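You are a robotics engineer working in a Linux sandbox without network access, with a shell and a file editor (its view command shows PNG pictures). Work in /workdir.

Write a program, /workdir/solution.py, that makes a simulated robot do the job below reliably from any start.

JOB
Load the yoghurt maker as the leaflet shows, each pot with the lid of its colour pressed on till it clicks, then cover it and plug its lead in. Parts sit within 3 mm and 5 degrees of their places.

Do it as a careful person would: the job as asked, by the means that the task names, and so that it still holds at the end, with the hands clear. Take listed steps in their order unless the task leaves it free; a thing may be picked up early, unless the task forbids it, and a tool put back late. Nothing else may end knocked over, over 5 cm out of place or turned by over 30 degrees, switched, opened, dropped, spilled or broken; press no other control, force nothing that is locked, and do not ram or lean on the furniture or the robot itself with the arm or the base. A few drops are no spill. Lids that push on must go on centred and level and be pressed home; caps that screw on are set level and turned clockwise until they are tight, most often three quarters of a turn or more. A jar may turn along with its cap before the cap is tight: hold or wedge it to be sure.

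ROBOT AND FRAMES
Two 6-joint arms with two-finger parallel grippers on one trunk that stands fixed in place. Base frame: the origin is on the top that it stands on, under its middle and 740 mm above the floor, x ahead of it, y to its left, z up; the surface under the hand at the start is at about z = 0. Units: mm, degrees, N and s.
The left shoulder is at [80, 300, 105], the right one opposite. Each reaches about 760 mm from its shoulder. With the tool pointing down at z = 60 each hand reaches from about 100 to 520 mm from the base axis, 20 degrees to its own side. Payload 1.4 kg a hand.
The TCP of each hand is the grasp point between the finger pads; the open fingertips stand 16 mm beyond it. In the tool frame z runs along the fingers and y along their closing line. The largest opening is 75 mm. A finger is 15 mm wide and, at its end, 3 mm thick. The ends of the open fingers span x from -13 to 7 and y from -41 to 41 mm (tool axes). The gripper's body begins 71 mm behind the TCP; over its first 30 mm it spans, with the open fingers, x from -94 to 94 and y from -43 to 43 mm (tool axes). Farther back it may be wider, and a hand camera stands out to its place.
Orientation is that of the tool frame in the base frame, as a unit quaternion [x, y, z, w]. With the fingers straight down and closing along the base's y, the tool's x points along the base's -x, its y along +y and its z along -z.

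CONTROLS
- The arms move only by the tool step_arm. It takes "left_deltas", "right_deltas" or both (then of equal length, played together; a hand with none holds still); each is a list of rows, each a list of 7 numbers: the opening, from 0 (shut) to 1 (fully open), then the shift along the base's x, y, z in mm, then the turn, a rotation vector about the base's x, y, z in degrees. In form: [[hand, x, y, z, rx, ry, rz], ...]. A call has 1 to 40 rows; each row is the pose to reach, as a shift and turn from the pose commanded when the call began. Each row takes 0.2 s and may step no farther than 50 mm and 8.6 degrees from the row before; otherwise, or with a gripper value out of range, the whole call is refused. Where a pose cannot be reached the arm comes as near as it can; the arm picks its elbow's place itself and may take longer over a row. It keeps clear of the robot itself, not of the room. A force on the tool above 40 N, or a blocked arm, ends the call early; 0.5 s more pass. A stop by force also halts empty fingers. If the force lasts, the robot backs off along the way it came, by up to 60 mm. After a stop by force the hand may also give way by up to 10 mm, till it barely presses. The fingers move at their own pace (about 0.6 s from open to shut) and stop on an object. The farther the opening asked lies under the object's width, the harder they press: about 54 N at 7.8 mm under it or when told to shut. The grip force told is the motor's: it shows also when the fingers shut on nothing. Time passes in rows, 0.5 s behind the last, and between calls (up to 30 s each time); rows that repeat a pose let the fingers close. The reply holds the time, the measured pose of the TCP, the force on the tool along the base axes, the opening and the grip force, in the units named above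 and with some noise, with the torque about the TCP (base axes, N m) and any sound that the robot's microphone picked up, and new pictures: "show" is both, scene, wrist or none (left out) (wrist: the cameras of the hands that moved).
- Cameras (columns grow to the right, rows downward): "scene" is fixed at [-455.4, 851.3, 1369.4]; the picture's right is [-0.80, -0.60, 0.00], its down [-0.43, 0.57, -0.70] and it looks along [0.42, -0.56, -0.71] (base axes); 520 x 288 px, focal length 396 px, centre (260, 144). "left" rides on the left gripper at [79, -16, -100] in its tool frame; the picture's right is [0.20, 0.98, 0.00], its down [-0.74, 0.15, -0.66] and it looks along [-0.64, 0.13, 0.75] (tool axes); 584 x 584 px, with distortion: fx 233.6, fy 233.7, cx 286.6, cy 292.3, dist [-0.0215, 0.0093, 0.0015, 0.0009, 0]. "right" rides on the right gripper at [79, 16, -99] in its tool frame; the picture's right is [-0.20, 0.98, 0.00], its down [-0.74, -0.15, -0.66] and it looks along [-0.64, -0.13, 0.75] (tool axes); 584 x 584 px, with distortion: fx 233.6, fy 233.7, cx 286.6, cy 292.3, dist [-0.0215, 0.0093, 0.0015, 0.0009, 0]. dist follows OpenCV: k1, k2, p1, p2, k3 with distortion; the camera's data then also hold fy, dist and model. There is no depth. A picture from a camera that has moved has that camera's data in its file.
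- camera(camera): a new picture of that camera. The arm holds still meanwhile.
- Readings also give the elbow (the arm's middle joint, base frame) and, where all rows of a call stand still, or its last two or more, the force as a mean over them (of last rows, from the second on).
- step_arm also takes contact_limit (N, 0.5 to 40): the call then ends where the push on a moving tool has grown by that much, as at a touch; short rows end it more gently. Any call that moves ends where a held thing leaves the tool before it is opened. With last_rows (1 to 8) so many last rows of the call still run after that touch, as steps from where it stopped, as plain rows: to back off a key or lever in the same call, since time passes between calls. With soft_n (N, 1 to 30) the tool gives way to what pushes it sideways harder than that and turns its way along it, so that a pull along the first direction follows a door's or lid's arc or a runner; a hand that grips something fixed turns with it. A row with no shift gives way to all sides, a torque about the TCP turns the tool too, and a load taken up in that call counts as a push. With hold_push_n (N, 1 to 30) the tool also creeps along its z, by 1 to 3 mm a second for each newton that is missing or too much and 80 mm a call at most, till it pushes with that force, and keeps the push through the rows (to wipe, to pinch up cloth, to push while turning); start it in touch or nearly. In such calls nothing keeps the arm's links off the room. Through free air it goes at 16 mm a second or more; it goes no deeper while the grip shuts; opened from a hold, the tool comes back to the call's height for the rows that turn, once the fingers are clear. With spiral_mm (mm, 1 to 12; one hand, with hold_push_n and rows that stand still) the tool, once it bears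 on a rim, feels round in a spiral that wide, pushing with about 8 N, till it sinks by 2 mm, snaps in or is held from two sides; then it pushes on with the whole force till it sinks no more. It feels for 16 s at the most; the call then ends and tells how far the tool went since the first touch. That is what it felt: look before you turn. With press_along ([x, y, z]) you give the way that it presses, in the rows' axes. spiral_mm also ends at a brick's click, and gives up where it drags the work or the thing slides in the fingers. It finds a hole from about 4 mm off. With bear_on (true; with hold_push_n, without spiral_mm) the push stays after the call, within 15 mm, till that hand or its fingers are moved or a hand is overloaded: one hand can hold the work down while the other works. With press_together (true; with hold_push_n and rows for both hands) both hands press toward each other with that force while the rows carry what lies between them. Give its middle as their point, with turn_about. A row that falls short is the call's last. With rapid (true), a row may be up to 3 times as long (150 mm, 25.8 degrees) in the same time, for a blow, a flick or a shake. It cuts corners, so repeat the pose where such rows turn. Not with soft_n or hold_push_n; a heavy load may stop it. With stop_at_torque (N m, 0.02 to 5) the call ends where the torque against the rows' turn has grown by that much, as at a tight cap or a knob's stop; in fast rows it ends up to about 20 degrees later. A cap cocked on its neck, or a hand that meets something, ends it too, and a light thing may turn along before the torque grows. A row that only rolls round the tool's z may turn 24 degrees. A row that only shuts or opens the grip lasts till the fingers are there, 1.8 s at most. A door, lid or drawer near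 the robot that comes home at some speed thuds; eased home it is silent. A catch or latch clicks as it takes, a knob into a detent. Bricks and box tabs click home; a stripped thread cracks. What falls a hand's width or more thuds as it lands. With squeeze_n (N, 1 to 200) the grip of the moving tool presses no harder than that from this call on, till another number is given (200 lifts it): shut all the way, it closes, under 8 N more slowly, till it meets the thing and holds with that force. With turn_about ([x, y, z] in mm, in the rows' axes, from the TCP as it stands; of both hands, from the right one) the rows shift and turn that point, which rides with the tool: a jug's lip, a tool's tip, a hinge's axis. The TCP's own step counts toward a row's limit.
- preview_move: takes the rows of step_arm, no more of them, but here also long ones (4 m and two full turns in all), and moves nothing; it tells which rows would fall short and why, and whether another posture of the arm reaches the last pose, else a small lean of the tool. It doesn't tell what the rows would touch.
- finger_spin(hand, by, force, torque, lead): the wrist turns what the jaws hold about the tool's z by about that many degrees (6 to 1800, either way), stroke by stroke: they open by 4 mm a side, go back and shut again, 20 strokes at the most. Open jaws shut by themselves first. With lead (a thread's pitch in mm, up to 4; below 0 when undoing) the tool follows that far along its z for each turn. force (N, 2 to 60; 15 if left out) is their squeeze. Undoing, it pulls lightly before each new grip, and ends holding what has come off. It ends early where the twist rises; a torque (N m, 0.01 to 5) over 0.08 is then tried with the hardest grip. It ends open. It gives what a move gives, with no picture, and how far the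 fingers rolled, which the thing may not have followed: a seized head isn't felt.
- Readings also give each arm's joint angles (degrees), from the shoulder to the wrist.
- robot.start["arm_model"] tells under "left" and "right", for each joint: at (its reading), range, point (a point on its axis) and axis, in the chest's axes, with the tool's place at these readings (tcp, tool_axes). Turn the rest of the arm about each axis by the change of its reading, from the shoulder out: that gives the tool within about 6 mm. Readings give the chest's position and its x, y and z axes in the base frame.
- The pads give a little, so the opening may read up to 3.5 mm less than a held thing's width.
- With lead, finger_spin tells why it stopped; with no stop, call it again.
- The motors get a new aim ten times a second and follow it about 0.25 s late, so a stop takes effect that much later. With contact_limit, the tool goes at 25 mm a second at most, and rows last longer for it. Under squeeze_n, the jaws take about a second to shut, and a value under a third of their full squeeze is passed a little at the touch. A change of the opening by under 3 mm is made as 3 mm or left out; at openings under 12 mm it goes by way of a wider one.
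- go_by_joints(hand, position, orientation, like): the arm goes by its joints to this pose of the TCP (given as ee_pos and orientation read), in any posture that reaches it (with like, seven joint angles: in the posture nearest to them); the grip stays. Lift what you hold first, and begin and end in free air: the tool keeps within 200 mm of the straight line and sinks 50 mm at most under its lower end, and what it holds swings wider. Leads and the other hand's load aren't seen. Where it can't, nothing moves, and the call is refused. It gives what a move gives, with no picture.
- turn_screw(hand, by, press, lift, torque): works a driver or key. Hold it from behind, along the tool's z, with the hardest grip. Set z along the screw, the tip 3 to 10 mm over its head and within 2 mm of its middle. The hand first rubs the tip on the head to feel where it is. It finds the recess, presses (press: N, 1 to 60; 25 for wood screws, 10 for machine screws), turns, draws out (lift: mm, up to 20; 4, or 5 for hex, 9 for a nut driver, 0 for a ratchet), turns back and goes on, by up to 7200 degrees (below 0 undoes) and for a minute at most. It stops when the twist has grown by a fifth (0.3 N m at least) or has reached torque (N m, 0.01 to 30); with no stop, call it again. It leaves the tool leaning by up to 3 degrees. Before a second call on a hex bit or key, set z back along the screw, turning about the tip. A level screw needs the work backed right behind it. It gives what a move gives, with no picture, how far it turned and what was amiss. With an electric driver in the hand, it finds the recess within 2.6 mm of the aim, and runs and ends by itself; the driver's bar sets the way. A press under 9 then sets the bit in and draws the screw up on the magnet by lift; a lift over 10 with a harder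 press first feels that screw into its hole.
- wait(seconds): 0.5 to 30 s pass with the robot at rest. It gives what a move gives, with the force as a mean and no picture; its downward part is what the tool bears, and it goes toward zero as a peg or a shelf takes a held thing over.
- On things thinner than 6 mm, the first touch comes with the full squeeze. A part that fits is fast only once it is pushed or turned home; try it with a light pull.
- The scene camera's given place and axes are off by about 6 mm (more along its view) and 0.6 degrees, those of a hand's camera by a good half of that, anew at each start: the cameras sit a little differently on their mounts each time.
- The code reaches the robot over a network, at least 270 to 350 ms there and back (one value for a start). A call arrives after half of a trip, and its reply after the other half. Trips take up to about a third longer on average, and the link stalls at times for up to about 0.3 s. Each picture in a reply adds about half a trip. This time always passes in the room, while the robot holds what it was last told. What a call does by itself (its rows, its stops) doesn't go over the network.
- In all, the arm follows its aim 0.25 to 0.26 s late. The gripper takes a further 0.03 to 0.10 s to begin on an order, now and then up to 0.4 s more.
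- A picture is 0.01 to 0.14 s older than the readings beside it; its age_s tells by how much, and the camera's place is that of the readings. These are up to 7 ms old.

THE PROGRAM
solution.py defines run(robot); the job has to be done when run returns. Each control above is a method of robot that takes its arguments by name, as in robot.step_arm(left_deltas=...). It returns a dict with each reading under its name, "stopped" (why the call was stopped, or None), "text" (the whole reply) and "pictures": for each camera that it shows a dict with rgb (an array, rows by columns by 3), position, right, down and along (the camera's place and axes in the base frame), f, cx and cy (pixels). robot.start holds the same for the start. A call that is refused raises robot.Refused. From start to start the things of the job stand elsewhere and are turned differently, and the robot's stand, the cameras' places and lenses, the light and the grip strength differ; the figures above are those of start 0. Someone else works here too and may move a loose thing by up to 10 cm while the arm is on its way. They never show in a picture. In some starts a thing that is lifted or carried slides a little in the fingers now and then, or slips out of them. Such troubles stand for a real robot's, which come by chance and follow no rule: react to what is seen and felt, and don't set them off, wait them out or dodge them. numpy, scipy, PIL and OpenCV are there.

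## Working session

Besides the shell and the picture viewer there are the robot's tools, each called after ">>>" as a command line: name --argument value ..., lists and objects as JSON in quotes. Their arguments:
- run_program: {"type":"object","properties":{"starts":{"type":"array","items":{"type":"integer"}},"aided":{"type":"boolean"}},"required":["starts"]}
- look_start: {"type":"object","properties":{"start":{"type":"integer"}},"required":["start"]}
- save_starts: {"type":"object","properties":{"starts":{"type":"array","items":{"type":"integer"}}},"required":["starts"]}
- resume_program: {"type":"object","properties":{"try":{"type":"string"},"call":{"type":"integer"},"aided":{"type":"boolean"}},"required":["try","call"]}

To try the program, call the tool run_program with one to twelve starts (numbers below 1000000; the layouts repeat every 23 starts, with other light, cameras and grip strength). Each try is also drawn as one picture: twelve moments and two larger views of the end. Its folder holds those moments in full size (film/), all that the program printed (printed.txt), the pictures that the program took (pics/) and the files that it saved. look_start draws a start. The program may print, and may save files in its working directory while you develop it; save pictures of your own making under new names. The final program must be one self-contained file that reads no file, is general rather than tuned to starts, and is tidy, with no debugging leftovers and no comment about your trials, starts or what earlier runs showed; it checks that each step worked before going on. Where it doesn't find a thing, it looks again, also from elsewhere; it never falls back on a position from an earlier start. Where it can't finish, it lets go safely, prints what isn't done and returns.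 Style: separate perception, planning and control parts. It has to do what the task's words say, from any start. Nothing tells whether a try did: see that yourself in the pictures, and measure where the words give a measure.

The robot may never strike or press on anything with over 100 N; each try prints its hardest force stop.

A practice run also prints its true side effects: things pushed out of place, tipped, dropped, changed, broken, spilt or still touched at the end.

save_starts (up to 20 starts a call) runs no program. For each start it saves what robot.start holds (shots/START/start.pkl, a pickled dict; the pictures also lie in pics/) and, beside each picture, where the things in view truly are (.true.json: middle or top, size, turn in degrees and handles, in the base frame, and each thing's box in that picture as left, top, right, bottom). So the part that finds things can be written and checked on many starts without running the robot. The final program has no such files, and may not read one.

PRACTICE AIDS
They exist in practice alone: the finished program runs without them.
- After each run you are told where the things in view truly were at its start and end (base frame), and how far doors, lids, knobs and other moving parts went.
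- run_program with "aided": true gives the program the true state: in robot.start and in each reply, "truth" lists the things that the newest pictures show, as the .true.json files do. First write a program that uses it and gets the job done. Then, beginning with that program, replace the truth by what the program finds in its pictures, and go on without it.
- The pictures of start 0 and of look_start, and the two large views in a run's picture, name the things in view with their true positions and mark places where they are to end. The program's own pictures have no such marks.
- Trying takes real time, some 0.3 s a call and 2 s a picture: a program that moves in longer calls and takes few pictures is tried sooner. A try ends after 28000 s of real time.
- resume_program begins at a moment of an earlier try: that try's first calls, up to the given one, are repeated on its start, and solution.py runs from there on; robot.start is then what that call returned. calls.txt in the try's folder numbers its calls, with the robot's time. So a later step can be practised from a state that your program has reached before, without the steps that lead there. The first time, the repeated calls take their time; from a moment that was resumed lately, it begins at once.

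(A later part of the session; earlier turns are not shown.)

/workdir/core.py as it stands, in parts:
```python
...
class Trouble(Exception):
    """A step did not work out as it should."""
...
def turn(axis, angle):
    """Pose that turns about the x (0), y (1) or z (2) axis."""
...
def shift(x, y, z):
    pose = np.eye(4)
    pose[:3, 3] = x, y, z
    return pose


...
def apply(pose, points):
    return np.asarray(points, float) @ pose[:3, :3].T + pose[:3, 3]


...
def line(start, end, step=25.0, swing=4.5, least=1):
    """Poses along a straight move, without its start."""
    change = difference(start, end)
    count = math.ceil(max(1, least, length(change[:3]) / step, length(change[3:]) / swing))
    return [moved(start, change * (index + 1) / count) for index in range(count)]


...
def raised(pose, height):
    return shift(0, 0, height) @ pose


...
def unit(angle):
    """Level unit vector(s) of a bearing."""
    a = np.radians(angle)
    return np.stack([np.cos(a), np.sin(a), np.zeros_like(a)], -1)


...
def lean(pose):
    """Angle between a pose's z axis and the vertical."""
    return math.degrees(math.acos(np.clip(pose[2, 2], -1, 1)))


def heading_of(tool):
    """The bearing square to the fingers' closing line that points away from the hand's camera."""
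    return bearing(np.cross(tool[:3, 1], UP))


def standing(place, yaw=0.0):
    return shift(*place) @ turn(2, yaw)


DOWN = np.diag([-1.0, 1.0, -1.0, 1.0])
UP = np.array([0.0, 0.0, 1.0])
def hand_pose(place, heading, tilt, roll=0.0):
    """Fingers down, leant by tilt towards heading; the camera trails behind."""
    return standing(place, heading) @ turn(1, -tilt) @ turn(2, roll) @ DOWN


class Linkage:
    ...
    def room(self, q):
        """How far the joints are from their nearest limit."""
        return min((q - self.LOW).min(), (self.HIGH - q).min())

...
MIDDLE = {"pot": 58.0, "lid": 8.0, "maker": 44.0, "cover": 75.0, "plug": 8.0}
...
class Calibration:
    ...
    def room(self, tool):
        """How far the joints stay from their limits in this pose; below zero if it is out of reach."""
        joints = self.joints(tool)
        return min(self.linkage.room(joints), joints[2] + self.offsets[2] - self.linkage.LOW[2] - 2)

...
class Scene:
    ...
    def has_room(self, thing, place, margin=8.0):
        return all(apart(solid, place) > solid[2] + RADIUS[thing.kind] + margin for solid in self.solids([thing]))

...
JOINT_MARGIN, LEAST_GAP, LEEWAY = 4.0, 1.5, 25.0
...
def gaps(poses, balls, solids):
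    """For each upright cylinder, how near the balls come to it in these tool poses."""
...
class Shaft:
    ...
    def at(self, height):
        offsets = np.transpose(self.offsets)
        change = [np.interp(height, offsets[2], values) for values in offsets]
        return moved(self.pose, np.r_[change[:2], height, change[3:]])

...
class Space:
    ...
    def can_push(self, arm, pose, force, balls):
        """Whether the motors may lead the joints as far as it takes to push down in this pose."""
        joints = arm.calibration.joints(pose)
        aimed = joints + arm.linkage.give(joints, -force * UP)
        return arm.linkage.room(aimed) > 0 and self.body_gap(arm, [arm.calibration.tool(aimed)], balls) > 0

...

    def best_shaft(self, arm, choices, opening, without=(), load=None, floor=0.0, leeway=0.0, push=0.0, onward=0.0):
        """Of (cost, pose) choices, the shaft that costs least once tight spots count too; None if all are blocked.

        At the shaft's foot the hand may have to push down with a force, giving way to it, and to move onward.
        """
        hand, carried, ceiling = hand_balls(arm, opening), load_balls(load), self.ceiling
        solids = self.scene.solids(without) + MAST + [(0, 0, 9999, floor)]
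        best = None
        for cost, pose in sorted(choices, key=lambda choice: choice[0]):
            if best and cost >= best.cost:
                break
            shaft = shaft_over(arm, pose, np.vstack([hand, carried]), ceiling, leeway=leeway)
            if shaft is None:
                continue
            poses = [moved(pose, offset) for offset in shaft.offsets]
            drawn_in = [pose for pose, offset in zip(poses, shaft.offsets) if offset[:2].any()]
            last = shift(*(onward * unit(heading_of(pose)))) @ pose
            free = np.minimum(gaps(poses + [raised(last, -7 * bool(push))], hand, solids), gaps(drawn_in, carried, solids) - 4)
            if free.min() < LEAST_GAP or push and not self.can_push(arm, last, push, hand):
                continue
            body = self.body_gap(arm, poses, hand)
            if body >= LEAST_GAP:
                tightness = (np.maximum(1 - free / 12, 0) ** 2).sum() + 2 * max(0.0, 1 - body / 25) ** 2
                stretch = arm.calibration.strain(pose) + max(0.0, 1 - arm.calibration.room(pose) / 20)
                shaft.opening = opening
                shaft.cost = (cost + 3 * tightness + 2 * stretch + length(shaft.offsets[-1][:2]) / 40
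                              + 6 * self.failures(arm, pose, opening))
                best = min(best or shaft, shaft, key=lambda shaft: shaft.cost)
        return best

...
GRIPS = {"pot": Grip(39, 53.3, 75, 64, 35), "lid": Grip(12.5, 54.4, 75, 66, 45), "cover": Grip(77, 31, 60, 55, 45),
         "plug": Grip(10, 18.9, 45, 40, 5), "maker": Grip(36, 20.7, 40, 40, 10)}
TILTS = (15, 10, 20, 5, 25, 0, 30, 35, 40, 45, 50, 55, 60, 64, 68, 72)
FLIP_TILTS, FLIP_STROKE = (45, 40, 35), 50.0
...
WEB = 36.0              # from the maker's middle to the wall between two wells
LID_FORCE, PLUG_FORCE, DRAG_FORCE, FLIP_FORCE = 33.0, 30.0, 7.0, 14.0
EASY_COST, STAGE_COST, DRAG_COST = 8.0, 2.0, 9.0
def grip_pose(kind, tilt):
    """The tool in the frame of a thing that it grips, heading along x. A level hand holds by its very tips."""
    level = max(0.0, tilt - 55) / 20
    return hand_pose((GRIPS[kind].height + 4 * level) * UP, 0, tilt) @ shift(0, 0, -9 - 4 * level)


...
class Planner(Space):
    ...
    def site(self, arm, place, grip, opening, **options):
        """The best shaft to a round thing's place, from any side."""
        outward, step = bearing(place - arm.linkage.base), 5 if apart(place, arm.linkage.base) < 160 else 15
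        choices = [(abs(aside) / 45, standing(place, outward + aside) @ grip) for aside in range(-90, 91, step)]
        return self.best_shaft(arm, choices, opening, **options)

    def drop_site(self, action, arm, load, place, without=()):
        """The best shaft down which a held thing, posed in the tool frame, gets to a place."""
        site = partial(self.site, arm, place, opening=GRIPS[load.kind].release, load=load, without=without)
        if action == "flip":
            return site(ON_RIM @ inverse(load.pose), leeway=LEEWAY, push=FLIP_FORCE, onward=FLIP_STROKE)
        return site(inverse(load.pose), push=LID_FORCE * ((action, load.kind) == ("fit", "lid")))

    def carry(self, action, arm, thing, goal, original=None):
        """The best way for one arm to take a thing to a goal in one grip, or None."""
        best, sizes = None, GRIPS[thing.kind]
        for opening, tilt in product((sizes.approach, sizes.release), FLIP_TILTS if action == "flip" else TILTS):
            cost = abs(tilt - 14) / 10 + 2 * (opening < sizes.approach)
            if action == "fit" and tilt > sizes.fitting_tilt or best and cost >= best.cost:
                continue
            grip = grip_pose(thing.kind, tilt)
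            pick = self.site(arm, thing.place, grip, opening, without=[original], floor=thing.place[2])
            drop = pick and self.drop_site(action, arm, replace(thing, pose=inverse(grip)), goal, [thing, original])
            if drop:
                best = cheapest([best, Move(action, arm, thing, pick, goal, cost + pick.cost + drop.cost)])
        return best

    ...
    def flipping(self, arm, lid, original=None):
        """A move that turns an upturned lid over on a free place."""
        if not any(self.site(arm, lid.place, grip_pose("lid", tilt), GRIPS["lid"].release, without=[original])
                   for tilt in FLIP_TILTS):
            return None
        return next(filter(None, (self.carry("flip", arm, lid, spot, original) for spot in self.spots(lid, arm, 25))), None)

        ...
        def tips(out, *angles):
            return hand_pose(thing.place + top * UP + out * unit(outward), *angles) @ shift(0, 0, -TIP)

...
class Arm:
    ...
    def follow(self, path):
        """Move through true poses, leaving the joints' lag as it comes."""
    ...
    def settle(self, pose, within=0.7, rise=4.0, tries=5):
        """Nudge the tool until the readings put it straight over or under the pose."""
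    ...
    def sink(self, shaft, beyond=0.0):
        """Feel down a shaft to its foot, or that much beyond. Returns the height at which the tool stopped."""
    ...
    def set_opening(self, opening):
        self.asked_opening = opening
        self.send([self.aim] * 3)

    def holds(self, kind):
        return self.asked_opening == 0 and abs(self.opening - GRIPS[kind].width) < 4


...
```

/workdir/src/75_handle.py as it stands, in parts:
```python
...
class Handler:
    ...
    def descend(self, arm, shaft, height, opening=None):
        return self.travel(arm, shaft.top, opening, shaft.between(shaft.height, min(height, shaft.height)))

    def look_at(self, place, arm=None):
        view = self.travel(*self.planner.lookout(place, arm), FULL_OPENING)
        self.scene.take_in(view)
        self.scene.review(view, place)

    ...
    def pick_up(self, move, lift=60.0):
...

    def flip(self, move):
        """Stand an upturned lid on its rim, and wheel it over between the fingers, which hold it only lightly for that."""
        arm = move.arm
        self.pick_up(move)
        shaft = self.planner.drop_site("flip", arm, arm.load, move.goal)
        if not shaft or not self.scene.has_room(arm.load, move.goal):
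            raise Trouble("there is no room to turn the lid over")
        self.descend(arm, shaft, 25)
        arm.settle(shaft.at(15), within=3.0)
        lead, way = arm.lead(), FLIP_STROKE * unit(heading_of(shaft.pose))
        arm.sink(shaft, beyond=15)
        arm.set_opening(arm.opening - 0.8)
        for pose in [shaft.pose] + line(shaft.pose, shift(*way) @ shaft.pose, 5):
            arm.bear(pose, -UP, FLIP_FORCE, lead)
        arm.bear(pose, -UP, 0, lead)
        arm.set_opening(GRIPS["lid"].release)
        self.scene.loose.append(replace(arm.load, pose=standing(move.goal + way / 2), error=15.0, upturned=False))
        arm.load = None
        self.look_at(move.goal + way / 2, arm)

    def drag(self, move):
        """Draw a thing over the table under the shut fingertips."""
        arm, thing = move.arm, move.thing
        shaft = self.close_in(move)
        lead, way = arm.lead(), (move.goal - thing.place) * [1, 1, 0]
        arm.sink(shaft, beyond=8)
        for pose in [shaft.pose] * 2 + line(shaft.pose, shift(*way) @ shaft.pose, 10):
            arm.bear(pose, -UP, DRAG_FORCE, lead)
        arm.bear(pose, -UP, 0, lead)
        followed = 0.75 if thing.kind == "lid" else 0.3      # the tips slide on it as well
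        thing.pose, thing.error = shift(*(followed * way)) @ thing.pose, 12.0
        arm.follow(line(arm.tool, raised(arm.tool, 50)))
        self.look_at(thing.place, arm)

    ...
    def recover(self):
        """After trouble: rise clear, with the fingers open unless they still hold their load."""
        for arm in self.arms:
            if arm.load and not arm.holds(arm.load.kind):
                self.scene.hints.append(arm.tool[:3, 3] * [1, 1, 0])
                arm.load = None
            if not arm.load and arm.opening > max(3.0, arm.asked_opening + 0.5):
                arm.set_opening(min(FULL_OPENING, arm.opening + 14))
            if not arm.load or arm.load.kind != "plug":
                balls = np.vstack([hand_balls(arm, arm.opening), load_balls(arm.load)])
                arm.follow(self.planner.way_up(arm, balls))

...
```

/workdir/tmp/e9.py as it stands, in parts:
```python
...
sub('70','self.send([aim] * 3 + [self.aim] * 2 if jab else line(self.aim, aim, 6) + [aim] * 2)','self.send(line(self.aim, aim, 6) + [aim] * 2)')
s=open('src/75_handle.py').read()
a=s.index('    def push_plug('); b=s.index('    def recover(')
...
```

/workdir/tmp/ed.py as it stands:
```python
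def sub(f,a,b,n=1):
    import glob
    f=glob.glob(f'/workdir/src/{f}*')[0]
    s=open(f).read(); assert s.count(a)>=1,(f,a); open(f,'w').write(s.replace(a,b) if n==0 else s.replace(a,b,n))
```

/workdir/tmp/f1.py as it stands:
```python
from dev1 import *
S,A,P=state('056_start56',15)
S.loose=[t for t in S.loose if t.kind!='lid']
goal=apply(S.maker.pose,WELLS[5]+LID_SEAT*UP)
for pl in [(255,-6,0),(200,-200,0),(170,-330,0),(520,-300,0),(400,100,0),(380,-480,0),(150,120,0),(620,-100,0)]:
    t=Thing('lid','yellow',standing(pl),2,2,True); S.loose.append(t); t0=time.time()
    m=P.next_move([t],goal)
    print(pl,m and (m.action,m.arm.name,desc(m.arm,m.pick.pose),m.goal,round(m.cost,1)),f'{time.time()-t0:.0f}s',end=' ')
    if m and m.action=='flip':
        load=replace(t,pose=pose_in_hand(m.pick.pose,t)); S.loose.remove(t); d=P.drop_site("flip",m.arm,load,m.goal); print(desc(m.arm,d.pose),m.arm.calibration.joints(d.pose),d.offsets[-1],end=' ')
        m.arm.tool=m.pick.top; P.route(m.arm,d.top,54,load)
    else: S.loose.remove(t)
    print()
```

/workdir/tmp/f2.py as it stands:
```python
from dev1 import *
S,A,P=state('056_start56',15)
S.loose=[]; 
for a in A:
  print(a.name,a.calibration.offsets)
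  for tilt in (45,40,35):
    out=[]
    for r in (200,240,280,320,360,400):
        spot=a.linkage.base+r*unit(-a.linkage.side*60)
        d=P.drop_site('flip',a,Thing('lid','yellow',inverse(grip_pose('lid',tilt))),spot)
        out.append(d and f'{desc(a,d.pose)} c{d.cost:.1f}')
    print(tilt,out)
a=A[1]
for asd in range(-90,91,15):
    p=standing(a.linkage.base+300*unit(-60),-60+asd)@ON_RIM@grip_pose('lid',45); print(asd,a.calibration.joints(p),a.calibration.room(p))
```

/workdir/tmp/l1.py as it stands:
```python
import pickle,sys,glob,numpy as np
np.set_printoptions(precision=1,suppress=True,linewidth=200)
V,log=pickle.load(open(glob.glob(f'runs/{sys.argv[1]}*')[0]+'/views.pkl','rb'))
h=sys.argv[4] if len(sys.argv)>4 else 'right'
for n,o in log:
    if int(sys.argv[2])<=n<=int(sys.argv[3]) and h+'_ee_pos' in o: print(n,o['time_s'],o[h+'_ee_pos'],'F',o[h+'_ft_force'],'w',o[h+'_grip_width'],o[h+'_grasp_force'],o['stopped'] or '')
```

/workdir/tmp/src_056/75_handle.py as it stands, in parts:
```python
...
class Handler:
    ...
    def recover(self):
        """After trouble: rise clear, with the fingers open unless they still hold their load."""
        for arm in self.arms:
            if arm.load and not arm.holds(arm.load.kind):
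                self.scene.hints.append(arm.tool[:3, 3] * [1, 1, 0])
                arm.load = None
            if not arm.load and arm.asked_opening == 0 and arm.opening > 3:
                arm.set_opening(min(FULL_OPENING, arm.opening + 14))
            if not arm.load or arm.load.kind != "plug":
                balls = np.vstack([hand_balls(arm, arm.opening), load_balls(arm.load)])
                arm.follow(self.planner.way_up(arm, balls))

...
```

```bash
cd /workdir; grep -vE " maker | drift" runs/060_start56/trace.txt | cut -c1-150 | sed 's/array//' | head -60
```

```text
308 0s STEP 9 lid_pot ('white', 0) cpu1
308 0s plan 1 flip left white lid [340.4 277.2   0. ] t35/0 [180.  45.   0.] 4.82
309 584s ! right hand out of reach, approached as far as the arm can: row 22 (row 22: joint 4 at its end (1 is at the shoulder); short by 11.0 mm and 
311 591s  hollow False
311 591s  confirm white lid True [343.7 277.3  -0.5] 1.00/46 (([331., 276.,   0.]), 0)
311 591s plan 1 flip left white lid [343.7 277.3  -0.5] t35/0 [180.  45.   0.] 4.82
313 597s  hollow False
313 597s  confirm white lid True [343.6 277.9   0.3] 1.00/46 (([331., 276.,   0.]), 0)
319 605s  sink -0.73 off [-1.  -0.5] F [1.1 0.9 0.8]
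323 611s  load [-1.4 -0.1 11.1] pitch 33.32 lean 2.13 [346.6 278.8  60.6] 0.81/30 1.00/38 w 54.0 (([334., 276.,  59.]), 1)
329 626s  sink 4.66 off [ 0.5 -0.1] F [-0.5  0.4  5.6]
331 630s   bear 14.0 [0.4 1.  1.3 0.5 0.7 0.6] [-0.6 -0.1  9.1] False
332 632s   bear 14.0 [-2.4  5.2  0.2  1.6  1.   0.5] [-0.6  4.   8.8] False
333 633s   bear 14.0 [-3.5  9.   0.4  2.5  1.6  0.6] [-2.4  6.4  9.5] False
334 634s   bear 14.0 [-4.2  8.9  0.7  2.5  1.5  0.5] [-2.7  6.1  7. ] False
335 636s   bear 14.0 [-3.5  8.   1.4  2.3  1.4  0.5] [-2.5  5.9  7.4] False
336 637s   bear 14.0 [-4.2  8.6  1.3  2.7  1.6  0.3] [-2.7  4.7  8.5] False
337 639s   bear 14.0 [-1.3  0.7 -3.   0.5  0.5  0. ] [-1.6  3.2 11.4] False
338 641s   bear 14.0 [-3.3  4.3 -3.1  1.6  1.   0.1] [ 0.   1.5 15. ] False
339 642s   bear 14.0 [-5.1  7.9 -2.9  2.7  1.5  0.1] [-2.   3.9  9.5] False
340 644s   bear 14.0 [  3.5 -11.  -16.3  -2.3  -0.8  -0. ] [0.  0.5 7.1] False
341 646s   bear 14.0 [  1.9  -5.7 -18.4  -1.5  -0.2   0.1] [ 3.1 -4.5 24.3] False
342 648s   bear 0 [  1.7  -4.3 -15.8  -1.3  -0.2   0. ] [ 1.4 -2.4  9.2] False
343 650s lookout [190.6  22.4   0. ]
345 655s  hollow True
345 655s  confirm white lid True [194.4  13.5   3.5] 1.00/46 (([183.,  12.,   0.]), 180)
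345 655s plan 1 flip left white lid [194.4  13.5   3.5] t35/0 [180.  45.   0.] 4.82
348 663s  hollow True
348 663s  confirm white lid True [196.5  11.8   3.6] 1.00/46 (([183.,  12.,   0.]), 180)
348 663s plan 1 flip left white lid [196.5  11.8   3.6] t40/0 [195.  30.   0.] 5.06
352 671s  hollow True
352 671s  confirm white lid True [195.9  10.9   3.5] 1.00/46 (([183.,  12.,   0.]), 180)
358 679s  sink 0.76 off [-0.6  1. ] F [ 0.2 -0.6  0. ]
362 685s  load [-1.7 -0.1 13.8] pitch 40.34 lean 0.33 [196.    7.9  62.4] 0.95/36 0.95/36 w 53.6 (([183.,   9.,  59.]), 179)
368 696s  sink 2.85 off [0.3 0.7] F [ 1.1 -2.4  5.3]
370 700s   bear 14.0 [ 0.1  1.5 -0.   0.5  0.8  0.2] [-0.7 -0.5 10.1] False
371 701s   bear 14.0 [-3.4  7.1 -2.1  1.7  1.4  0.4] [-2.3  2.5 12.2] False
372 703s   bear 14.0 [-5.4 10.6 -1.8  2.7  2.1  0.4] [-2.3  3.9 10.6] False
373 704s   bear 14.0 [-6.9 13.8 -1.6  3.4  2.4  0.5] [-3.3  6.5  9.2] False
374 706s   bear 14.0 [-7.9 14.7 -1.3  3.7  2.6  0.4] [-3.2  5.6  5.6] False
375 707s   bear 14.0 [-8.3 15.6 -1.3  4.   2.7  0.4] [-3.4  6.8  6.4] False
376 708s   bear 14.0 [-7.9 14.4 -1.4  3.8  2.8  0.4] [-3.3  6.6  6.9] False
377 710s   bear 14.0 [-8.2 14.4 -1.2  3.8  2.8  0.4] [-3.1  5.9  6.2] False
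378 711s   bear 14.0 [-8.7 15.6 -1.5  4.   2.8  0.4] [-3.6  6.4  8.1] False
379 713s   bear 14.0 [-9.3 16.4 -1.3  4.2  2.9  0.4] [-4.5  5.6  7.6] False
380 714s   bear 14.0 [-9.4 15.4 -1.   4.1  3.   0.4] [-4.5  6.3  7.3] False
381 716s   bear 0 [-3.9  6.2  0.4  1.2  1.5  0.4] [ 0.9 -1.5  1. ] False
382 718s lookout [206.2   7.6   0. ]
384 722s  hollow True
384 722s  confirm white lid True [199.6  17.6   3.3] 1.00/47 (([191.,  10.,  15.]), 137)
384 722s plan 1 flip left white lid [199.6  17.6   3.3] t40/0 [195.  30.   0.] 5.06
387 731s  hollow True
387 731s  confirm white lid True [199.8  15.4   3.6] 1.00/46 (([191.,  10.,  15.]), 137)
387 731s plan 1 flip left white lid [199.8  15.4   3.6] t40/0 [195.  30.   0.] 5.06
391 738s  hollow True
391 738s  confirm white lid True [201.2  15.2   3.3] 1.00/46 (([191.,  10.,  15.]), 137)
396 745s  sink 0.77 off [0.5 0.2] F [-0.4  0.   0.9]
400 751s  load [-0.4 -0.1 13.3] pitch 40.46 lean 0.22 [201.9  13.9  59.2] 0.92/35 0.92/35 w 53.6 (([189.,  15.,  55.]), 179)
401 755s ! heard: thud | stopped in row 17 (left hand): the held thing left the tool; the commanded pose is now the measured one
401 755s TROUBLE lid_pot the left arm was stopped
```

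```bash
cd /workdir; ./py tmp/l1.py 060_start56 329 332 left | cut -c1-170;  ./py tmp/l1.py 060_start56 368 371 left | cut -c1-170; PYTHONPATH=tmp python3 - <<'E'
from ed import sub
sub('65','shift(-30, 0, 22.6) @ turn(1, 55)','shift(-30, 0, 27.2) @ turn(1, 80)')
sub('65','(45, 40, 35), 50.0','(45, 40), 40.0')
E
./py tmp/f2.py | head -8; ./py tmp/f1.py
```

```text
329 625.8 [165.4, 63.7, 44.4] F [-0.5, 0.4, 5.6] w 54.0 52.9 
330 627.7 [165.4, 63.4, 45.1] F [0.4, 0.0, 0.2] w 54.4 11.3 
331 629.9 [165.3, 64.7, 41.1] F [-0.6, -0.1, 9.1] w 54.4 10.7 
332 631.6 [164.6, 64.3, 40.1] F [-0.6, 4.0, 8.8] w 54.4 11.2 
368 695.6 [180.0, 48.6, 44.2] F [1.1, -2.4, 5.3] w 53.6 53.1 
369 697.5 [179.9, 48.5, 44.6] F [-0.1, 0.2, 0.2] w 54.0 12.5 
370 699.5 [179.8, 49.3, 41.4] F [-0.7, -0.5, 10.1] w 54.0 12.7 
371 701.2 [178.5, 50.4, 39.4] F [-2.3, 2.5, 12.2] w 54.4 13.5 
left [-0.02  0.18 -0.33 -0.86  0.08  0.75  5.86  2.22  0.69  0.16 -0.44]
45 ['t35/-79 c1.7', 't35/-78 c1.7', 't35/-78 c1.8', 't35/-92 c2.0', 't35/-92 c2.0', 't35/-92 c2.0']
40 ['t40/-93 c2.1', 't40/-78 c1.9', 't40/-92 c2.1', 't40/-92 c2.1', 't40/-92 c2.1', 't40/-92 c2.3']
35 [None, None, None, None, None, None]
right [ 0.58 -0.01 -0.43 -3.99 -0.08  0.46 -5.86 -2.22  1.22  0.01 -0.24]
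45 ['t35/-79 c1.7', 't35/-78 c1.8', 't35/-93 c2.0', 't35/-92 c2.0', 't35/-92 c2.0', 't35/-92 c2.3']
40 ['t40/-93 c2.1', 't40/-93 c2.1', 't40/-92 c2.1', 't40/-92 c2.1', 't40/-92 c2.2', 't40/-92 c2.6']
35 [None, None, None, None, None, None]
(255, -6, 0) ('flip', 'left', 't40/0', array([195.,   0.,   0.]), np.float64(6.6)) 1s t40/92 [ 45.19  30.54 103.77  63.45  52.52  62.96] [  0.     0.   118.37  -4.63  -1.89   0.  ] 
(200, -200, 0) ('flip', 'left', 't40/0', array([195.,   0.,   0.]), np.float64(6.6)) 1s t40/92 [ 45.19  30.54 103.77  63.45  52.52  62.96] [  0.     0.   118.37  -4.63  -1.89   0.  ] 
(170, -330, 0) ('drag', 'right', 't5/-30', array([ 193.15, -336.31,    0.  ]), np.float64(14.7)) 6s 
(520, -300, 0) None 2s 
(400, 100, 0) ('flip', 'left', 't40/0', array([195.,   0.,   0.]), np.float64(6.6)) 1s t40/92 [ 45.19  30.54 103.77  63.45  52.52  62.96] [  0.     0.   118.37  -4.63  -1.89   0.  ] 
(380, -480, 0) ('flip', 'right', 't40/30', array([ 315., -480.,    0.]), np.float64(7.2)) 0s t40/-92 [-57.09  28.6  107.32  65.53  53.49  62.66] [  0.     0.   118.37  -3.82  -5.87   0.  ] 
(150, 120, 0) ('flip', 'right', 't40/0', array([180.,   0.,   0.]), np.float64(7.2)) 1s t40/-92 [ 45.39  31.59 102.69  67.98  53.41  61.4 ] [  0.     0.   118.37   8.47  -3.03   0.  ] 
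(620, -100, 0) ('flip', 'right', 't45/30', array([240., -45.,   0.]), np.float64(7.9)) 0s t35/92 [ 74.08  25.98 107.76  64.14 122.5  -66.7 ] [  0.     0.   118.37   4.76  -3.65   0.  ] 
```

```bash
cd /workdir; EXTRA=exp/fl.py ./mk 056_start56 9 14
```

```text
308 577s STEP 9 lid_pot ('white', 0) cpu90
```

>>> resume_program --try "056_start56" --call 308 --aided true

```text
start 56: the program ran to its end; ended at 1431 s after 432 calls; force stops 0; side effects: none; picture: runs/061_start56/film.png
truly, at the start (base frame, mm): yoghurt maker middle [352.0, -292.0, 26.0], turned -90.0 degrees; plain yoghurt pot middle [152.0, -487.0, 32.0], turned 11.0 degrees; damson yoghurt pot middle [169.0, -310.0, 32.0], turned 91.0 degrees; quince yoghurt pot middle [407.0, -480.0, 32.0], turned 51.0 degrees; damson yoghurt pot middle [491.0, -627.0, 32.0], turned 115.0 degrees; quince yoghurt pot middle [74.0, -573.0, 32.0], turned -100.0 degrees; damson yoghurt pot middle [538.0, -536.0, 32.0], turned -105.0 degrees; quince yoghurt pot middle [548.0, -245.0, 32.0], turned 21.0 degrees; clear cover middle [521.0, 30.0, 42.0], turned -94.0 degrees; white pot lid middle [331.0, 276.0, 8.0], turned -127.0 degrees; purple pot lid middle [73.0, 136.0, 8.0], turned -176.0 degrees; yellow pot lid middle [252.0, -51.0, 8.0], turned -83.0 degrees; purple pot lid middle [115.0, -45.0, 8.0], turned -66.0 degrees; yellow pot lid middle [267.0, -700.0, 8.0], turned -163.0 degrees; purple pot lid middle [138.0, -158.0, 8.0], turned 68.0 degrees; yellow pot lid middle [345.0, 91.0, 8.0], turned -96.0 degrees
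truly, at the end (base frame, mm): yoghurt maker middle [353.0, -292.0, 26.0], turned -90.0 degrees; plain yoghurt pot middle [355.0, -300.0, 56.0], turned 72.0 degrees; damson yoghurt pot middle [418.0, -265.0, 56.0], turned 126.0 degrees; quince yoghurt pot middle [292.0, -336.0, 56.0], turned 86.0 degrees; damson yoghurt pot middle [355.0, -372.0, 56.0], turned 153.0 degrees; quince yoghurt pot middle [354.0, -228.0, 56.0], turned -15.0 degrees; damson yoghurt pot middle [292.0, -265.0, 56.0], turned -72.0 degrees; quince yoghurt pot middle [417.0, -335.0, 56.0], turned 9.0 degrees; clear cover middle [521.0, 30.0, 42.0], turned -94.0 degrees; white pot lid middle [355.0, -300.0, 84.0], turned 104.0 degrees; purple pot lid middle [418.0, -265.0, 84.0], turned 73.0 degrees; yellow pot lid middle [354.0, -228.0, 84.0], turned -136.0 degrees; purple pot lid middle [355.0, -372.0, 84.0], turned 174.0 degrees; yellow pot lid middle [169.0, -605.0, 28.0], turned 114.0 degrees; purple pot lid middle [292.0, -265.0, 84.0], turned 26.0 degrees; yellow pot lid middle [345.0, 91.0, 8.0], turned -96.0 degrees
The maker is loaded, covered and plugged in.
calls 740 time 1431.2 cpu 72
```

```bash
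cd /workdir; grep -vE " maker | drift" runs/061_start56/trace.txt | cut -c1-130 | sed 's/array//' | sed -n 8,62p
```

```text
313 597s  confirm white lid True [343.6 278.5   0.9] 1.00/46 (([331., 276.,   0.]), 0)
319 604s  sink 0.38 off [-0.4 -0.6] F [0.9 0.3 1.6]
323 611s  load [-0.1  0.  11.7] pitch 38.44 lean 2.05 [345.5 277.9  60.2] 0.97/36 0.97/36 w 54.0 (([334., 277.,  59.]), 1)
331 630s  sink 3.75 off [-0.6 -0.7] F [4.7 1.  6.7]
333 634s   bear 14.0 [ 2.3  1.1 -0.3  0.1 -0.5  0.2] [ 2.4  0.9 12. ] False
334 635s   bear 14.0 [ 0.3 -0.2 -1.6  0.2  0.4  0.8] [-1.  -0.3 14.5] False
335 637s   bear 14.0 [-0.9 -1.4 -1.6  0.2  0.9  0.9] [-2.9 -1.8 10.8] False
336 638s   bear 14.0 [  9.2   4.4 -16.7   2.3  -3.7  -0.5] [ 3.7  1.9 10.3] False
337 640s   bear 14.0 [  4.3   3.5 -20.9   2.   -2.1   0.3] [-2.3  2.1 27.3] False
338 642s   bear 14.0 [  0.3   3.6 -19.6   1.8  -0.8   0.2] [-3.3  1.9 34.1] False
339 643s   bear 14.0 [ -2.    1.  -17.    1.2  -0.2   0.2] [-4.5 -1.1 29.8] False
340 645s   bear 14.0 [ -4.9  -0.4 -12.8   0.3   0.6  -0. ] [-6.3 -2.6 28.4] False
341 646s   bear 14.0 [ -5.6   0.3 -11.   -0.    0.9  -0.5] [-9.5 -4.4 18.2] False
342 649s   bear 0 [-1.7  1.7 -9.4  0.2  0.6 -0. ] [-1.4 -0.8  1.9] False
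343 650s lookout [198.1  53.5   0. ]
345 658s  hollow True
345 658s  confirm white lid True [201.2  60.3   1.8] 1.00/46 (([190.,  58.,   0.]), 180)
345 658s plan 1 flip left white lid [201.2  60.3   1.8] t40/0 [180.  45.   0.] 6.81
348 665s  hollow True
348 665s  confirm white lid True [202.7  57.7   3. ] 1.00/47 (([190.,  58.,   0.]), 180)
348 665s plan 1 flip left white lid [202.7  57.7   3. ] t40/0 [180.  45.   0.] 6.62
351 671s  hollow True
351 671s  confirm white lid True [203.1  57.6   2.8] 1.00/48 (([190.,  58.,   0.]), 180)
357 679s  sink -0.33 off [-0.4  0.3] F [0.5 0.4 0.6]
361 685s  load [-0.6 -0.1 12.2] pitch 40.32 lean 0.08 [205.3  57.9  63.2] 0.92/35 0.92/35 w 54.0 (([193.,  58.,  60.]), 179)
369 701s  sink 2.06 off [-1.1 -0.3] F [1.4 3.5 5.6]
371 705s   bear 14.0 [ 0.2  0.2 -0.1 -0.3  0.4  0.4] [ 1.9 -1.  14.9] False
372 707s   bear 14.0 [-1.4 -0.9 -0.8 -0.   1.   1. ] [-0.1  0.7 12.9] False
373 708s   bear 14.0 [-1.4 -1.4 -2.9  0.   0.9  1.1] [-2.   0.1 13.2] False
374 710s   bear 14.0 [-3.7 -2.4 -3.3 -0.3  1.5  1.4] [-3.7 -2.9 11.3] False
375 711s   bear 14.0 [-3.3 -2.  -4.3 -0.2  1.4  1.2] [-2.3 -0.6 11.1] False
376 712s   bear 14.0 [-1.4 -0.9 -6.9  0.1  0.7  0.9] [-0.2  1.  11.7] False
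377 714s   bear 14.0 [  4.7   2.1 -18.1   1.4  -2.2   0.1] [ 0.2 -0.5  9.9] False
378 716s   bear 14.0 [  1.2   1.4 -20.7   1.   -0.7   0.7] [-3.7  1.9 28.1] False
379 717s   bear 14.0 [ -2.1   1.7 -21.3   1.1  -0.3  -0.2] [-5.9  0.8 28.1] False
380 719s   bear 14.0 [ -5.3   0.5 -18.8   0.6   0.5  -0.2] [-8.1 -2.6 27.6] False
381 721s   bear 0 [ -4.3  -1.  -12.5  -0.3   1.5   0.7] [-2.2 -2.3  6.5] False
382 724s lookout [198.1  53.5   0. ]
384 732s  hollow False
384 732s  confirm white lid True [197.9  54.   -0.2] 1.00/47 (([186.,  53.,   0.]), 0)
384 732s plan 1 fit right white lid [197.9  54.   -0.2] t15/0 [ 368.7 -296.9   76.8] 3.11
387 750s  hollow False
387 750s  confirm white lid True [197.6  55.7   1.7] 0.98/45 (([186.,  53.,   0.]), 0)
387 750s plan 1 fit right white lid [197.6  55.7   1.7] t15/0 [ 368.7 -296.9   76.8] 3.11
390 757s  hollow False
390 757s  confirm white lid True [195.9  56.8   2.4] 1.00/46 (([186.,  53.,   0.]), 0)
395 763s  sink -0.4 off [-0.9  0.3] F [-1.6 -1.2  0.7]
399 770s  load [ 0.5  0.1 11.5] pitch 14.12 lean 1.96 [202.8  61.9  59. ] 1.00/36 1.00/36 w 54.0 (([192.,  59.,  55.]), 1)
401 776s  load [ 0.4  0.1 11.7] pitch 14.33 lean 1.81 [ 380.6 -295.2  115.1] 0.97/35 0.97/35 w 54.0 (([ 368., -298.,  115.]),
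403 780s  load [ 0.5  0.1 11.5] pitch 14.0 lean 1.51 [ 375.  -295.9  105.3] 1.00/36 1.00/36 w 54.0 (([ 362., -297.,  105.]), 
407 785s  load [ 0.3  0.1 11.7] pitch 14.16 lean 0.08 [ 367.8 -298.8   94.8] 1.00/36 1.00/36 w 54.0 (([ 355., -300.,   94.]),
412 791s  sink 0.71 off [-0.1 -0.4] F [1.2 1.3 7. ]
413 793s   bear 6.0 [ 0.3  0.5  0.5  0.1 -0.   0.1] [-2.3  0.7  5.5] False
414 794s   bear 9.0 [ 0.4  0.1 -0.  -0.1  0.2 -0.1] [-2.1 -0.9 10.7] False
415 796s   bear 12.0 [ 0.   0.3 -0.1  0.  -0.2  0. ] [-0.1  0.1 17.2] False
```

```bash
cd /workdir; grep -vE " maker | drift|load" runs/061_start56/trace.txt | cut -c1-130 | sed 's/array//' | awk '$1>420' | grep -E "flip|bear 14|bear 0|lookout|confirm|STEP|!|TROUB" | cut -c1-110 | head -90
```

```text
422 806s STEP 10 lid_pot ('purple', 2) cpu13
422 806s plan 3 flip left purple lid [ 150.3 -156.9    0. ] t40/0 [180.  45.   0.] 6.82
426 826s  confirm purple lid True [ 151.4 -160.9    3.8] 1.00/46 (([ 138., -158.,    0.]), 0)
426 826s plan 1 flip left purple lid [ 151.4 -160.9    3.8] t40/0 [180.  45.   0.] 6.69
428 832s  confirm purple lid True [ 150.3 -160.6    4.9] 0.98/45 (([ 138., -158.,    0.]), 0)
452 873s   bear 14.0 [ 0.  -1.   0.2 -0.1  0.7  0.5] [ 2.4  1.8 15.8] False
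453 874s   bear 14.0 [-2.2 -2.1 -0.5 -0.1  1.4  0.8] [ 2.2  0.5 15.6] False
454 876s   bear 14.0 [-2.3 -2.3 -1.9 -0.1  1.5  0.9] [-1.7 -0.2 12.1] False
455 878s   bear 14.0 [-3.7 -3.2 -2.6  0.1  2.2  1.2] [-4.4 -0.8 13.2] False
456 879s   bear 14.0 [  5.3   2.1 -13.8   1.4  -2.   -0.1] [3.9 3.5 9.5] False
457 880s   bear 14.0 [  2.3   3.6 -18.3   1.9  -1.4  -0.2] [-2.5  0.5 28. ] False
458 882s   bear 14.0 [ -1.6   2.4 -16.    1.3   0.1  -0.2] [-4.2  0.  35.4] False
459 884s   bear 14.0 [ -4.    0.6 -13.6   0.6   1.1  -0.1] [-6.2 -3.1 32.3] False
460 885s   bear 14.0 [-5.9 -1.7 -9.9 -0.1  1.8  0. ] [-6.4 -7.8 30.2] False
461 886s   bear 14.0 [-7.3 -2.6 -6.9 -0.7  2.3 -0. ] [-11.3  -7.7  20.5] False
462 889s   bear 0 [-5.  -0.9 -5.4 -0.4  1.8 -0. ] [-2.3  0.1  2.1] False
463 890s lookout [198.1  53.5   0. ]
465 899s  confirm purple lid True [201.4  56.3   0.1] 0.96/44 (([183.,  52.,  22.]), 148)
465 899s plan 1 flip left purple lid [201.4  56.3   0.1] t40/0 [180.  15.   0.] 6.62
468 906s  confirm purple lid True [203.1  55.9   2.2] 1.00/48 (([183.,  52.,  22.]), 148)
468 906s plan 1 flip left purple lid [203.1  55.9   2.2] t40/0 [195.  30.   0.] 6.72
471 913s  confirm purple lid True [203.1  55.    2.2] 1.00/48 (([183.,  52.,  22.]), 148)
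492 949s   bear 14.0 [ 0.6  0.1 -1.2 -0.3  0.7  0.4] [ 0.2 -0.7 12.4] False
493 951s   bear 14.0 [-0.1 -0.4 -2.7 -0.1  1.2  1. ] [ 0.   0.  12.6] False
494 952s   bear 14.0 [-1.9 -1.7 -3.3  0.2  1.3  1.1] [-2.3 -2.9 11.6] False
495 954s   bear 14.0 [-0.8 -1.1 -5.7  0.2  0.5  0.8] [-3.5 -0.9 11. ] False
496 955s   bear 14.0 [-1.4 -1.2 -7.9  0.1  0.5  1. ] [-1.1  0.6 12. ] False
497 956s   bear 14.0 [  4.5   3.  -18.4   1.3  -2.1   0. ] [-3.2  1.8 11.2] False
498 958s   bear 14.0 [  1.    3.2 -20.4   1.5  -1.1  -0.4] [-4.3 -0.7 27.2] False
499 960s   bear 14.0 [ -3.    1.6 -18.8   1.    0.   -0.2] [-6.2 -4.5 27.9] False
500 961s   bear 14.0 [ -6.   -0.3 -14.8   0.2   1.1  -0.2] [-7.  -8.3 28.7] False
501 964s   bear 0 [ -3.7  -0.1 -10.8  -0.1   1.2   0.1] [-2.5  0.3  2.6] False
502 965s lookout [212.9  38.9   0. ]
504 973s  confirm purple lid True [217.6  41.2  -3. ] 0.96/44 (([205.,  41.,   0.]), 0)
507 996s  confirm purple lid True [216.8  45.6  -0.5] 0.93/43 (([205.,  41.,   0.]), 0)
510 1003s  confirm purple lid True [215.1  46.4   1.1] 1.00/47 (([205.,  41.,   0.]), 0)
538 1047s ! heard: snap
539 1049s   bear 0 [ 0.2 -0.5 -0.9  0.3 -0.6 -0.5] [-0.7 -0.1 12.6] True
543 1055s STEP 11 lid_pot ('purple', 4) cpu36
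545 1064s  confirm purple lid True [126.2 -41.3  -0.5] 0.93/43 (([115., -45.,   0.]), 0)
548 1071s  confirm purple lid True [126.3 -40.8   0.2] 1.00/46 (([115., -45.,   0.]), 0)
575 1114s ! heard: snap
576 1116s   bear 0 [ 0.8 -1.1 -0.1 -0.4 -0.  -0.5] [-1.5  1.4 -3.2] True
580 1121s STEP 12 lid_pot ('purple', 6) cpu43
582 1132s  confirm purple lid True [ 80.6 140.1   3.3] 0.96/44 (([ 73., 136.,   0.]), 0)
585 1138s  confirm purple lid True [ 80.9 140.5   4.7] 1.00/46 (([ 73., 136.,   0.]), 0)
611 1181s ! heard: snap
612 1183s   bear 0 [ 0.6 -0.6 -0.1  0.  -0.2 -0.3] [-3.1  1.1  8.4] True
616 1189s STEP 13 lid_pot ('yellow', 1) cpu50
616 1189s plan 3 flip right yellow lid [ 281.1 -702.2    0. ] t40/0 [ 225. -585.    0.] 6.58
618 1199s  confirm yellow lid True [ 285.3 -701.9    3.7] 1.00/48 (([ 267., -700.,    0.]), 0)
618 1199s plan 1 flip right yellow lid [ 285.3 -701.9    3.7] t40/0 [ 225. -585.    0.] 6.58
620 1204s  confirm yellow lid True [ 282.5 -702.2    4.8] 0.98/47 (([ 267., -700.,    0.]), 0)
642 1242s   bear 14.0 [ 0.1  2.6 -1.1  1.3 -0.1 -0.5] [-3.5 -0.8 15.4] True
643 1244s   bear 14.0 [ 1.3  3.2 -4.2  2.5 -0.  -0.8] [-1.1  0.9 15.3] True
644 1246s   bear 14.0 [ 2.7  4.3 -5.   3.  -0.5 -1.1] [ 0.3  0.8 16.2] True
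645 1247s   bear 14.0 [ 5.4  5.9 -4.8  3.1 -0.8 -1. ] [ 5.3  3.8 13.5] True
646 1248s   bear 14.0 [ 5.3  6.5 -4.6  2.7 -1.2 -1. ] [ 6.3  4.5 12.3] True
647 1250s   bear 14.0 [ 4.   6.6 -4.8  2.4 -1.2 -0.8] [ 3.3  4.1 11.5] True
648 1251s   bear 14.0 [ 3.5  6.8 -5.9  2.1 -0.9 -0.4] [ 3.9  4.9 12.2] True
649 1253s   bear 14.0 [ 3.6  7.2 -6.6  1.7 -0.8  0.1] [ 4.9  6.6 13.9] True
650 1254s   bear 14.0 [ 2.4  8.4 -7.3  1.3 -0.9  1.1] [ 6.7  6.9 15.8] True
651 1256s   bear 14.0 [ 2.   9.1 -7.7  1.2 -0.7  1.4] [ 7.7  6.9 17.1] True
652 1258s   bear 0 [ 1.9  5.4 -4.   1.5 -0.8 -0.2] [0.2 3.2 1.9] True
653 1260s lookout [ 207.7 -595.     0. ]
655 1268s  confirm yellow lid True [ 203.7 -597.6    1.4] 0.96/44 (([ 198., -588.,   19.]), 122)
655 1268s plan 1 flip right yellow lid [ 203.7 -597.6    1.4] t40/0 [ 195. -600.    0.] 6.58
657 1273s  confirm yellow lid True [ 203.2 -600.     4.2] 1.00/46 (([ 198., -588.,   19.]), 122)
657 1273s plan 1 flip right yellow lid [ 203.2 -600.     4.2] t40/0 [ 195. -600.    0.] 6.58
660 1278s  confirm yellow lid True [ 203.8 -599.9    4. ] 1.00/46 (([ 198., -588.,   19.]), 122)
682 1314s   bear 14.0 [-0.6  1.1 -2.3  2.1 -0.4 -0.5] [-1.5  1.4 14.3] True
683 1316s   bear 14.0 [-1.1  1.7 -9.7  2.4  0.7 -0.5] [-1.9  1.5 11.6] True
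684 1318s   bear 14.0 [  0.2   5.  -11.2   2.2   0.2   0.4] [ 1.6  6.2 24.4] True
685 1319s   bear 14.0 [  0.6   9.5 -10.8   1.7  -0.6   2.3] [ 4.1 10.1 26.6] True
686 1320s   bear 14.0 [ 2.1 12.7 -9.9  1.6 -1.2  3.4] [ 9.3 10.  23.8] True
687 1322s   bear 14.0 [ 1.7 12.2 -9.9  1.4 -1.1  3.3] [10.3  8.1 21.7] True
688 1323s   bear 14.0 [ 3.3 13.  -9.6  1.5 -1.3  3.4] [11.3  8.9 22.5] True
689 1325s   bear 14.0 [ 3.3 12.3 -9.3  1.4 -1.3  3.3] [11.1  7.3 21.1] True
690 1326s   bear 14.0 [ 2.7 11.  -9.7  1.3 -1.   2.9] [ 9.2 10.2 18.9] True
691 1329s   bear 0 [ 1.8  3.  -6.5  1.1 -1.5  0.1] [1.7 3.8 3.8] True
692 1330s lookout [ 176.8 -608.2    0. ]
694 1338s  confirm yellow lid False [ 176.8 -608.2    0. ] 0.19/9 (([ 169., -605.,   20.]), 90)
696 1346s  confirm yellow lid False [ 176.8 -608.2    0. ] 0.15/7 (([ 169., -605.,   20.]), 90)
696 1346s lookout [ 176.8 -608.2    0. ]
698 1350s lookout [ 459.1 -298.9    0.1]
700 1357s lookout [ 320. -300.    0.]
704 1370s  confirm yellow lid True [264.4 -48.1   0. ] 1.00/46 (([252., -51.,   0.]), 0)
707 1377s  confirm yellow lid True [264.7 -47.4   0.4] 1.00/48 (([252., -51.,   0.]), 0)
734 1418s ! heard: snap
735 1420s   bear 0 [ 0.1  0.5 -0.2 -0.3 -0.3 -0.1] [-1.  -0.4 -0.1] True
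```

```bash
cd /workdir; PYTHONPATH=tmp python3 - <<'E'
from ed import sub
sub('60','push=0.0, onward=0.0):','push=0.0, swing=0.0):')
sub('60','''        At the shaft's foot the hand may have to push down with a force, giving way to it, and to move onward.
''','''        At the shaft's foot the hand may have to push down with a force, giving way to it, or to swing about its tips.
''')
sub('60','''            last = shift(*(onward * unit(heading_of(pose)))) @ pose
            free = np.minimum(gaps(poses + [raised(last, -7 * bool(push))], hand, solids), gaps(drawn_in, carried, solids) - 4)
            if free.min() < LEAST_GAP or push and not self.can_push(arm, last, push, hand):
                continue
''','''            poses += line(pose, pose @ turn(1, -swing), swing=15)
            free = np.minimum(gaps(poses + [raised(pose, -7 * bool(push))], hand, solids), gaps(drawn_in, carried, solids) - 4)
            if free.min() < LEAST_GAP or arm.calibration.room(poses[-1]) < JOINT_MARGIN:
                continue
            if push and not self.can_push(arm, pose, push, hand):
                continue
''')
sub('65','''FLIP_TILTS, FLIP_STROKE = (45, 40), 40.0
ON_RIM = shift(-30, 0, 27.2) @ turn(1, 80)      # how a lid is set down to be flipped
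''','''FLIP_TILT, FLIP_SWING = 45, 55
ON_RIM = shift(-25, 0, 27.6) @ turn(1, 87)      # how a lid is set down to be flipped
''')
sub('65','LID_FORCE, PLUG_FORCE, DRAG_FORCE, FLIP_FORCE = 33.0, 30.0, 7.0, 14.0','LID_FORCE, PLUG_FORCE, DRAG_FORCE = 33.0, 30.0, 7.0')
sub('65','push=FLIP_FORCE, onward=FLIP_STROKE)','swing=FLIP_SWING)')
sub('65','FLIP_TILTS if action == "flip" else TILTS','[FLIP_TILT] if action == "flip" else TILTS')
sub('65','''        if not any(self.site(arm, lid.place, grip_pose("lid", tilt), GRIPS["lid"].release, without=[original])
                   for tilt in FLIP_TILTS):
''','''        if not self.site(arm, lid.place, grip_pose("lid", FLIP_TILT), GRIPS["lid"].release, without=[original]):
''')
s=open('src/75_handle.py').read()
a=s.index('    def flip(self'); b=s.index('    def drag(self')
s=s[:a]+'''    def flip(self, move):
        """Turn an upturned lid over in two grips: stand it on its rim, take it anew from above, and lay it down."""
        arm, sizes = move.arm, GRIPS["lid"]
        self.pick_up(move)
        shaft = self.planner.drop_site("flip", arm, arm.load, move.goal)
        if not shaft or not self.scene.has_room(arm.load, move.goal):
            raise Trouble("there is no room to turn the lid over")

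        def stand_and_open():
            arm.settle(shaft.at(12), within=2.0)
            arm.sink(shaft, beyond=12)
            middle = apply(arm.tool @ lid.pose, MIDDLE["lid"] * UP)
            arm.set_opening(sizes.release)
            return middle

        self.descend(arm, shaft, 25)
        lid, arm.load = arm.load, None
        self.scene.loose.append(replace(lid, pose=standing(move.goal), error=20.0, upturned=False))
        above = hand_pose(stand_and_open(), heading_of(shaft.pose), FLIP_SWING - lean(shaft.pose @ DOWN)) @ shift(0, 0, -9)
        arm.follow(line(arm.tool, above))
        arm.settle(above, within=1.5, rise=2.5)
        arm.set_opening(0)
        if not arm.holds("lid"):
            raise Trouble("the lid does not stand on its rim")
        arm.follow([raised(above, 20)] + line(raised(above, 20), shaft.at(20)))
        stand_and_open()
        self.look_at(move.goal, arm)

'''+s[b:]
open('src/75_handle.py','w').write(s)
sub('75','if not arm.load and arm.opening > max(3.0, arm.asked_opening + 0.5):','if not arm.load and arm.asked_opening == 0 and arm.opening > 3:')
E
sed -i 's/for tilt in (45,40,35)/for tilt in (45,43,41)/' tmp/f2.py; ./py tmp/f2.py | head -8; ./py tmp/f1.py;  EXTRA=exp/fl.py ./mk 056_start56 9 14
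```

```text
left [-0.02  0.18 -0.33 -0.86  0.08  0.75  5.86  2.22  0.69  0.16 -0.44]
45 ['t42/-92 c2.0', 't42/-77 c2.0', 't42/-91 c2.0', 't42/-91 c2.0', 't42/-91 c2.0', 't42/-91 c2.3']
43 ['t44/-92 c2.4', 't44/-91 c2.4', 't44/-91 c2.4', 't44/-91 c2.4', 't44/-91 c2.4', 't44/-91 c2.8']
41 ['t46/-92 c3.4', 't46/-91 c3.4', 't46/-91 c3.4', 't46/-91 c3.4', 't46/-91 c3.5', 't46/-91 c4.0']
right [ 0.58 -0.01 -0.43 -3.99 -0.08  0.46 -5.86 -2.22  1.22  0.01 -0.24]
45 ['t42/-92 c2.0', 't42/-92 c2.0', 't42/-91 c2.0', 't42/-91 c2.0', 't42/-91 c2.2', 't42/-91 c2.6']
43 [None, 't44/-91 c2.4', 't44/-91 c2.4', 't44/-91 c2.4', 't44/-91 c2.7', 't44/-91 c3.1']
41 [None, 't46/-91 c3.4', 't46/-91 c3.4', 't46/-91 c3.5', 't46/-91 c3.8', 't46/-91 c4.3']
(255, -6, 0) ('flip', 'left', 't45/0', array([195.,   0.,   0.]), np.float64(6.9)) 1s t42/91 [ 43.87  32.43 102.59  64.9   51.15  60.64] [  0.     0.   118.36  -5.52  -2.35   0.  ] 
(200, -200, 0) ('flip', 'left', 't45/0', array([195.,   0.,   0.]), np.float64(6.9)) 1s t42/91 [ 43.87  32.43 102.59  64.9   51.15  60.64] [  0.     0.   118.36  -5.52  -2.35   0.  ] 
(170, -330, 0) ('drag', 'right', 't5/-30', array([ 193.15, -336.31,    0.  ]), np.float64(14.7)) 8s 
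(520, -300, 0) None 4s 
(400, 100, 0) ('flip', 'left', 't45/0', array([195.,   0.,   0.]), np.float64(6.9)) 1s t42/91 [ 43.87  32.43 102.59  64.9   51.15  60.64] [  0.     0.   118.36  -5.52  -2.35   0.  ] 
(380, -480, 0) ('stage', 'right', 't10/0', array([ 345., -465.,    0.]), np.float64(5.4)) 4s 
(150, 120, 0) ('flip', 'right', 't45/0', array([180.,   0.,   0.]), np.float64(7.1)) 1s t42/-91 [ 44.09  33.52 101.41  69.5   52.09  59.11] [  0.     0.   118.36  10.29  -3.88   0.  ] 
(620, -100, 0) ('flip', 'right', 't45/30', array([240., -45.,   0.]), np.float64(7.9)) 0s t42/91 [ 77.    30.88 105.48  67.31 127.95 -61.06] [  0.     0.   118.36   7.24  -5.34   0.  ] 
308 577s STEP 9 lid_pot ('white', 0) cpu90
```

>>> resume_program --try "056_start56" --call 308 --aided true

```text
start 56: the program ran to its end; ended at 1464 s after 269 calls; force stops 0; side effects: none; picture: runs/062_start56/film.png
truly, at the start (base frame, mm): yoghurt maker middle [352.0, -292.0, 26.0], turned -90.0 degrees; plain yoghurt pot middle [152.0, -487.0, 32.0], turned 11.0 degrees; damson yoghurt pot middle [169.0, -310.0, 32.0], turned 91.0 degrees; quince yoghurt pot middle [407.0, -480.0, 32.0], turned 51.0 degrees; damson yoghurt pot middle [491.0, -627.0, 32.0], turned 115.0 degrees; quince yoghurt pot middle [74.0, -573.0, 32.0], turned -100.0 degrees; damson yoghurt pot middle [538.0, -536.0, 32.0], turned -105.0 degrees; quince yoghurt pot middle [548.0, -245.0, 32.0], turned 21.0 degrees; clear cover middle [521.0, 30.0, 42.0], turned -94.0 degrees; white pot lid middle [331.0, 276.0, 8.0], turned -127.0 degrees; purple pot lid middle [73.0, 136.0, 8.0], turned -176.0 degrees; yellow pot lid middle [252.0, -51.0, 8.0], turned -83.0 degrees; purple pot lid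 middle [115.0, -45.0, 8.0], turned -66.0 degrees; yellow pot lid middle [267.0, -700.0, 8.0], turned -163.0 degrees; purple pot lid middle [138.0, -158.0, 8.0], turned 68.0 degrees; yellow pot lid middle [345.0, 91.0, 8.0], turned -96.0 degrees
truly, at the end (base frame, mm): yoghurt maker middle [353.0, -292.0, 26.0], turned -90.0 degrees; plain yoghurt pot middle [354.0, -300.0, 56.0], turned 72.0 degrees; damson yoghurt pot middle [416.0, -264.0, 56.0], turned 126.0 degrees; quince yoghurt pot middle [292.0, -336.0, 56.0], turned 86.0 degrees; damson yoghurt pot middle [354.0, -372.0, 56.0], turned 153.0 degrees; quince yoghurt pot middle [354.0, -229.0, 56.0], turned -15.0 degrees; damson yoghurt pot middle [292.0, -265.0, 56.0], turned -72.0 degrees; quince yoghurt pot middle [417.0, -335.0, 56.0], turned 9.0 degrees; clear cover middle [521.0, 30.0, 42.0], turned -94.0 degrees; white pot lid middle [296.0, -433.0, 8.0], turned 130.0 degrees; purple pot lid middle [73.0, 136.0, 8.0], turned -176.0 degrees; yellow pot lid middle [252.0, -51.0, 8.0], turned -83.0 degrees; purple pot lid middle [115.0, -45.0, 8.0], turned -66.0 degrees; yellow pot lid middle [267.0, -700.0, 8.0], turned -163.0 degrees; purple pot lid middle [138.0, -158.0, 8.0], turned 68.0 degrees; yellow pot lid middle [345.0, 91.0, 8.0], turned -96.0 degrees
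385 lid_pot ('white', 0) the lid does not stand on its rim
392 lid_pot ('white', 0) the white lid is no longer where it was
450 lid_pot ('white', 0) the lid could not be fetched
512 lid_pot ('white', 0) the lid could not be fetched
574 lid_pot ('white', 0) the lid could not be fetched
Could not press a white lid on the pot in well 0: the lid could not be fetched.
Not done: press a white lid on the pot in well 0; press a purple lid on the pot in well 2; press a purple lid on the pot in well 4; press a purple lid on the pot in well 6; press a yellow lid on the pot in well 1.
calls 577 time 1464.0 cpu 148
```

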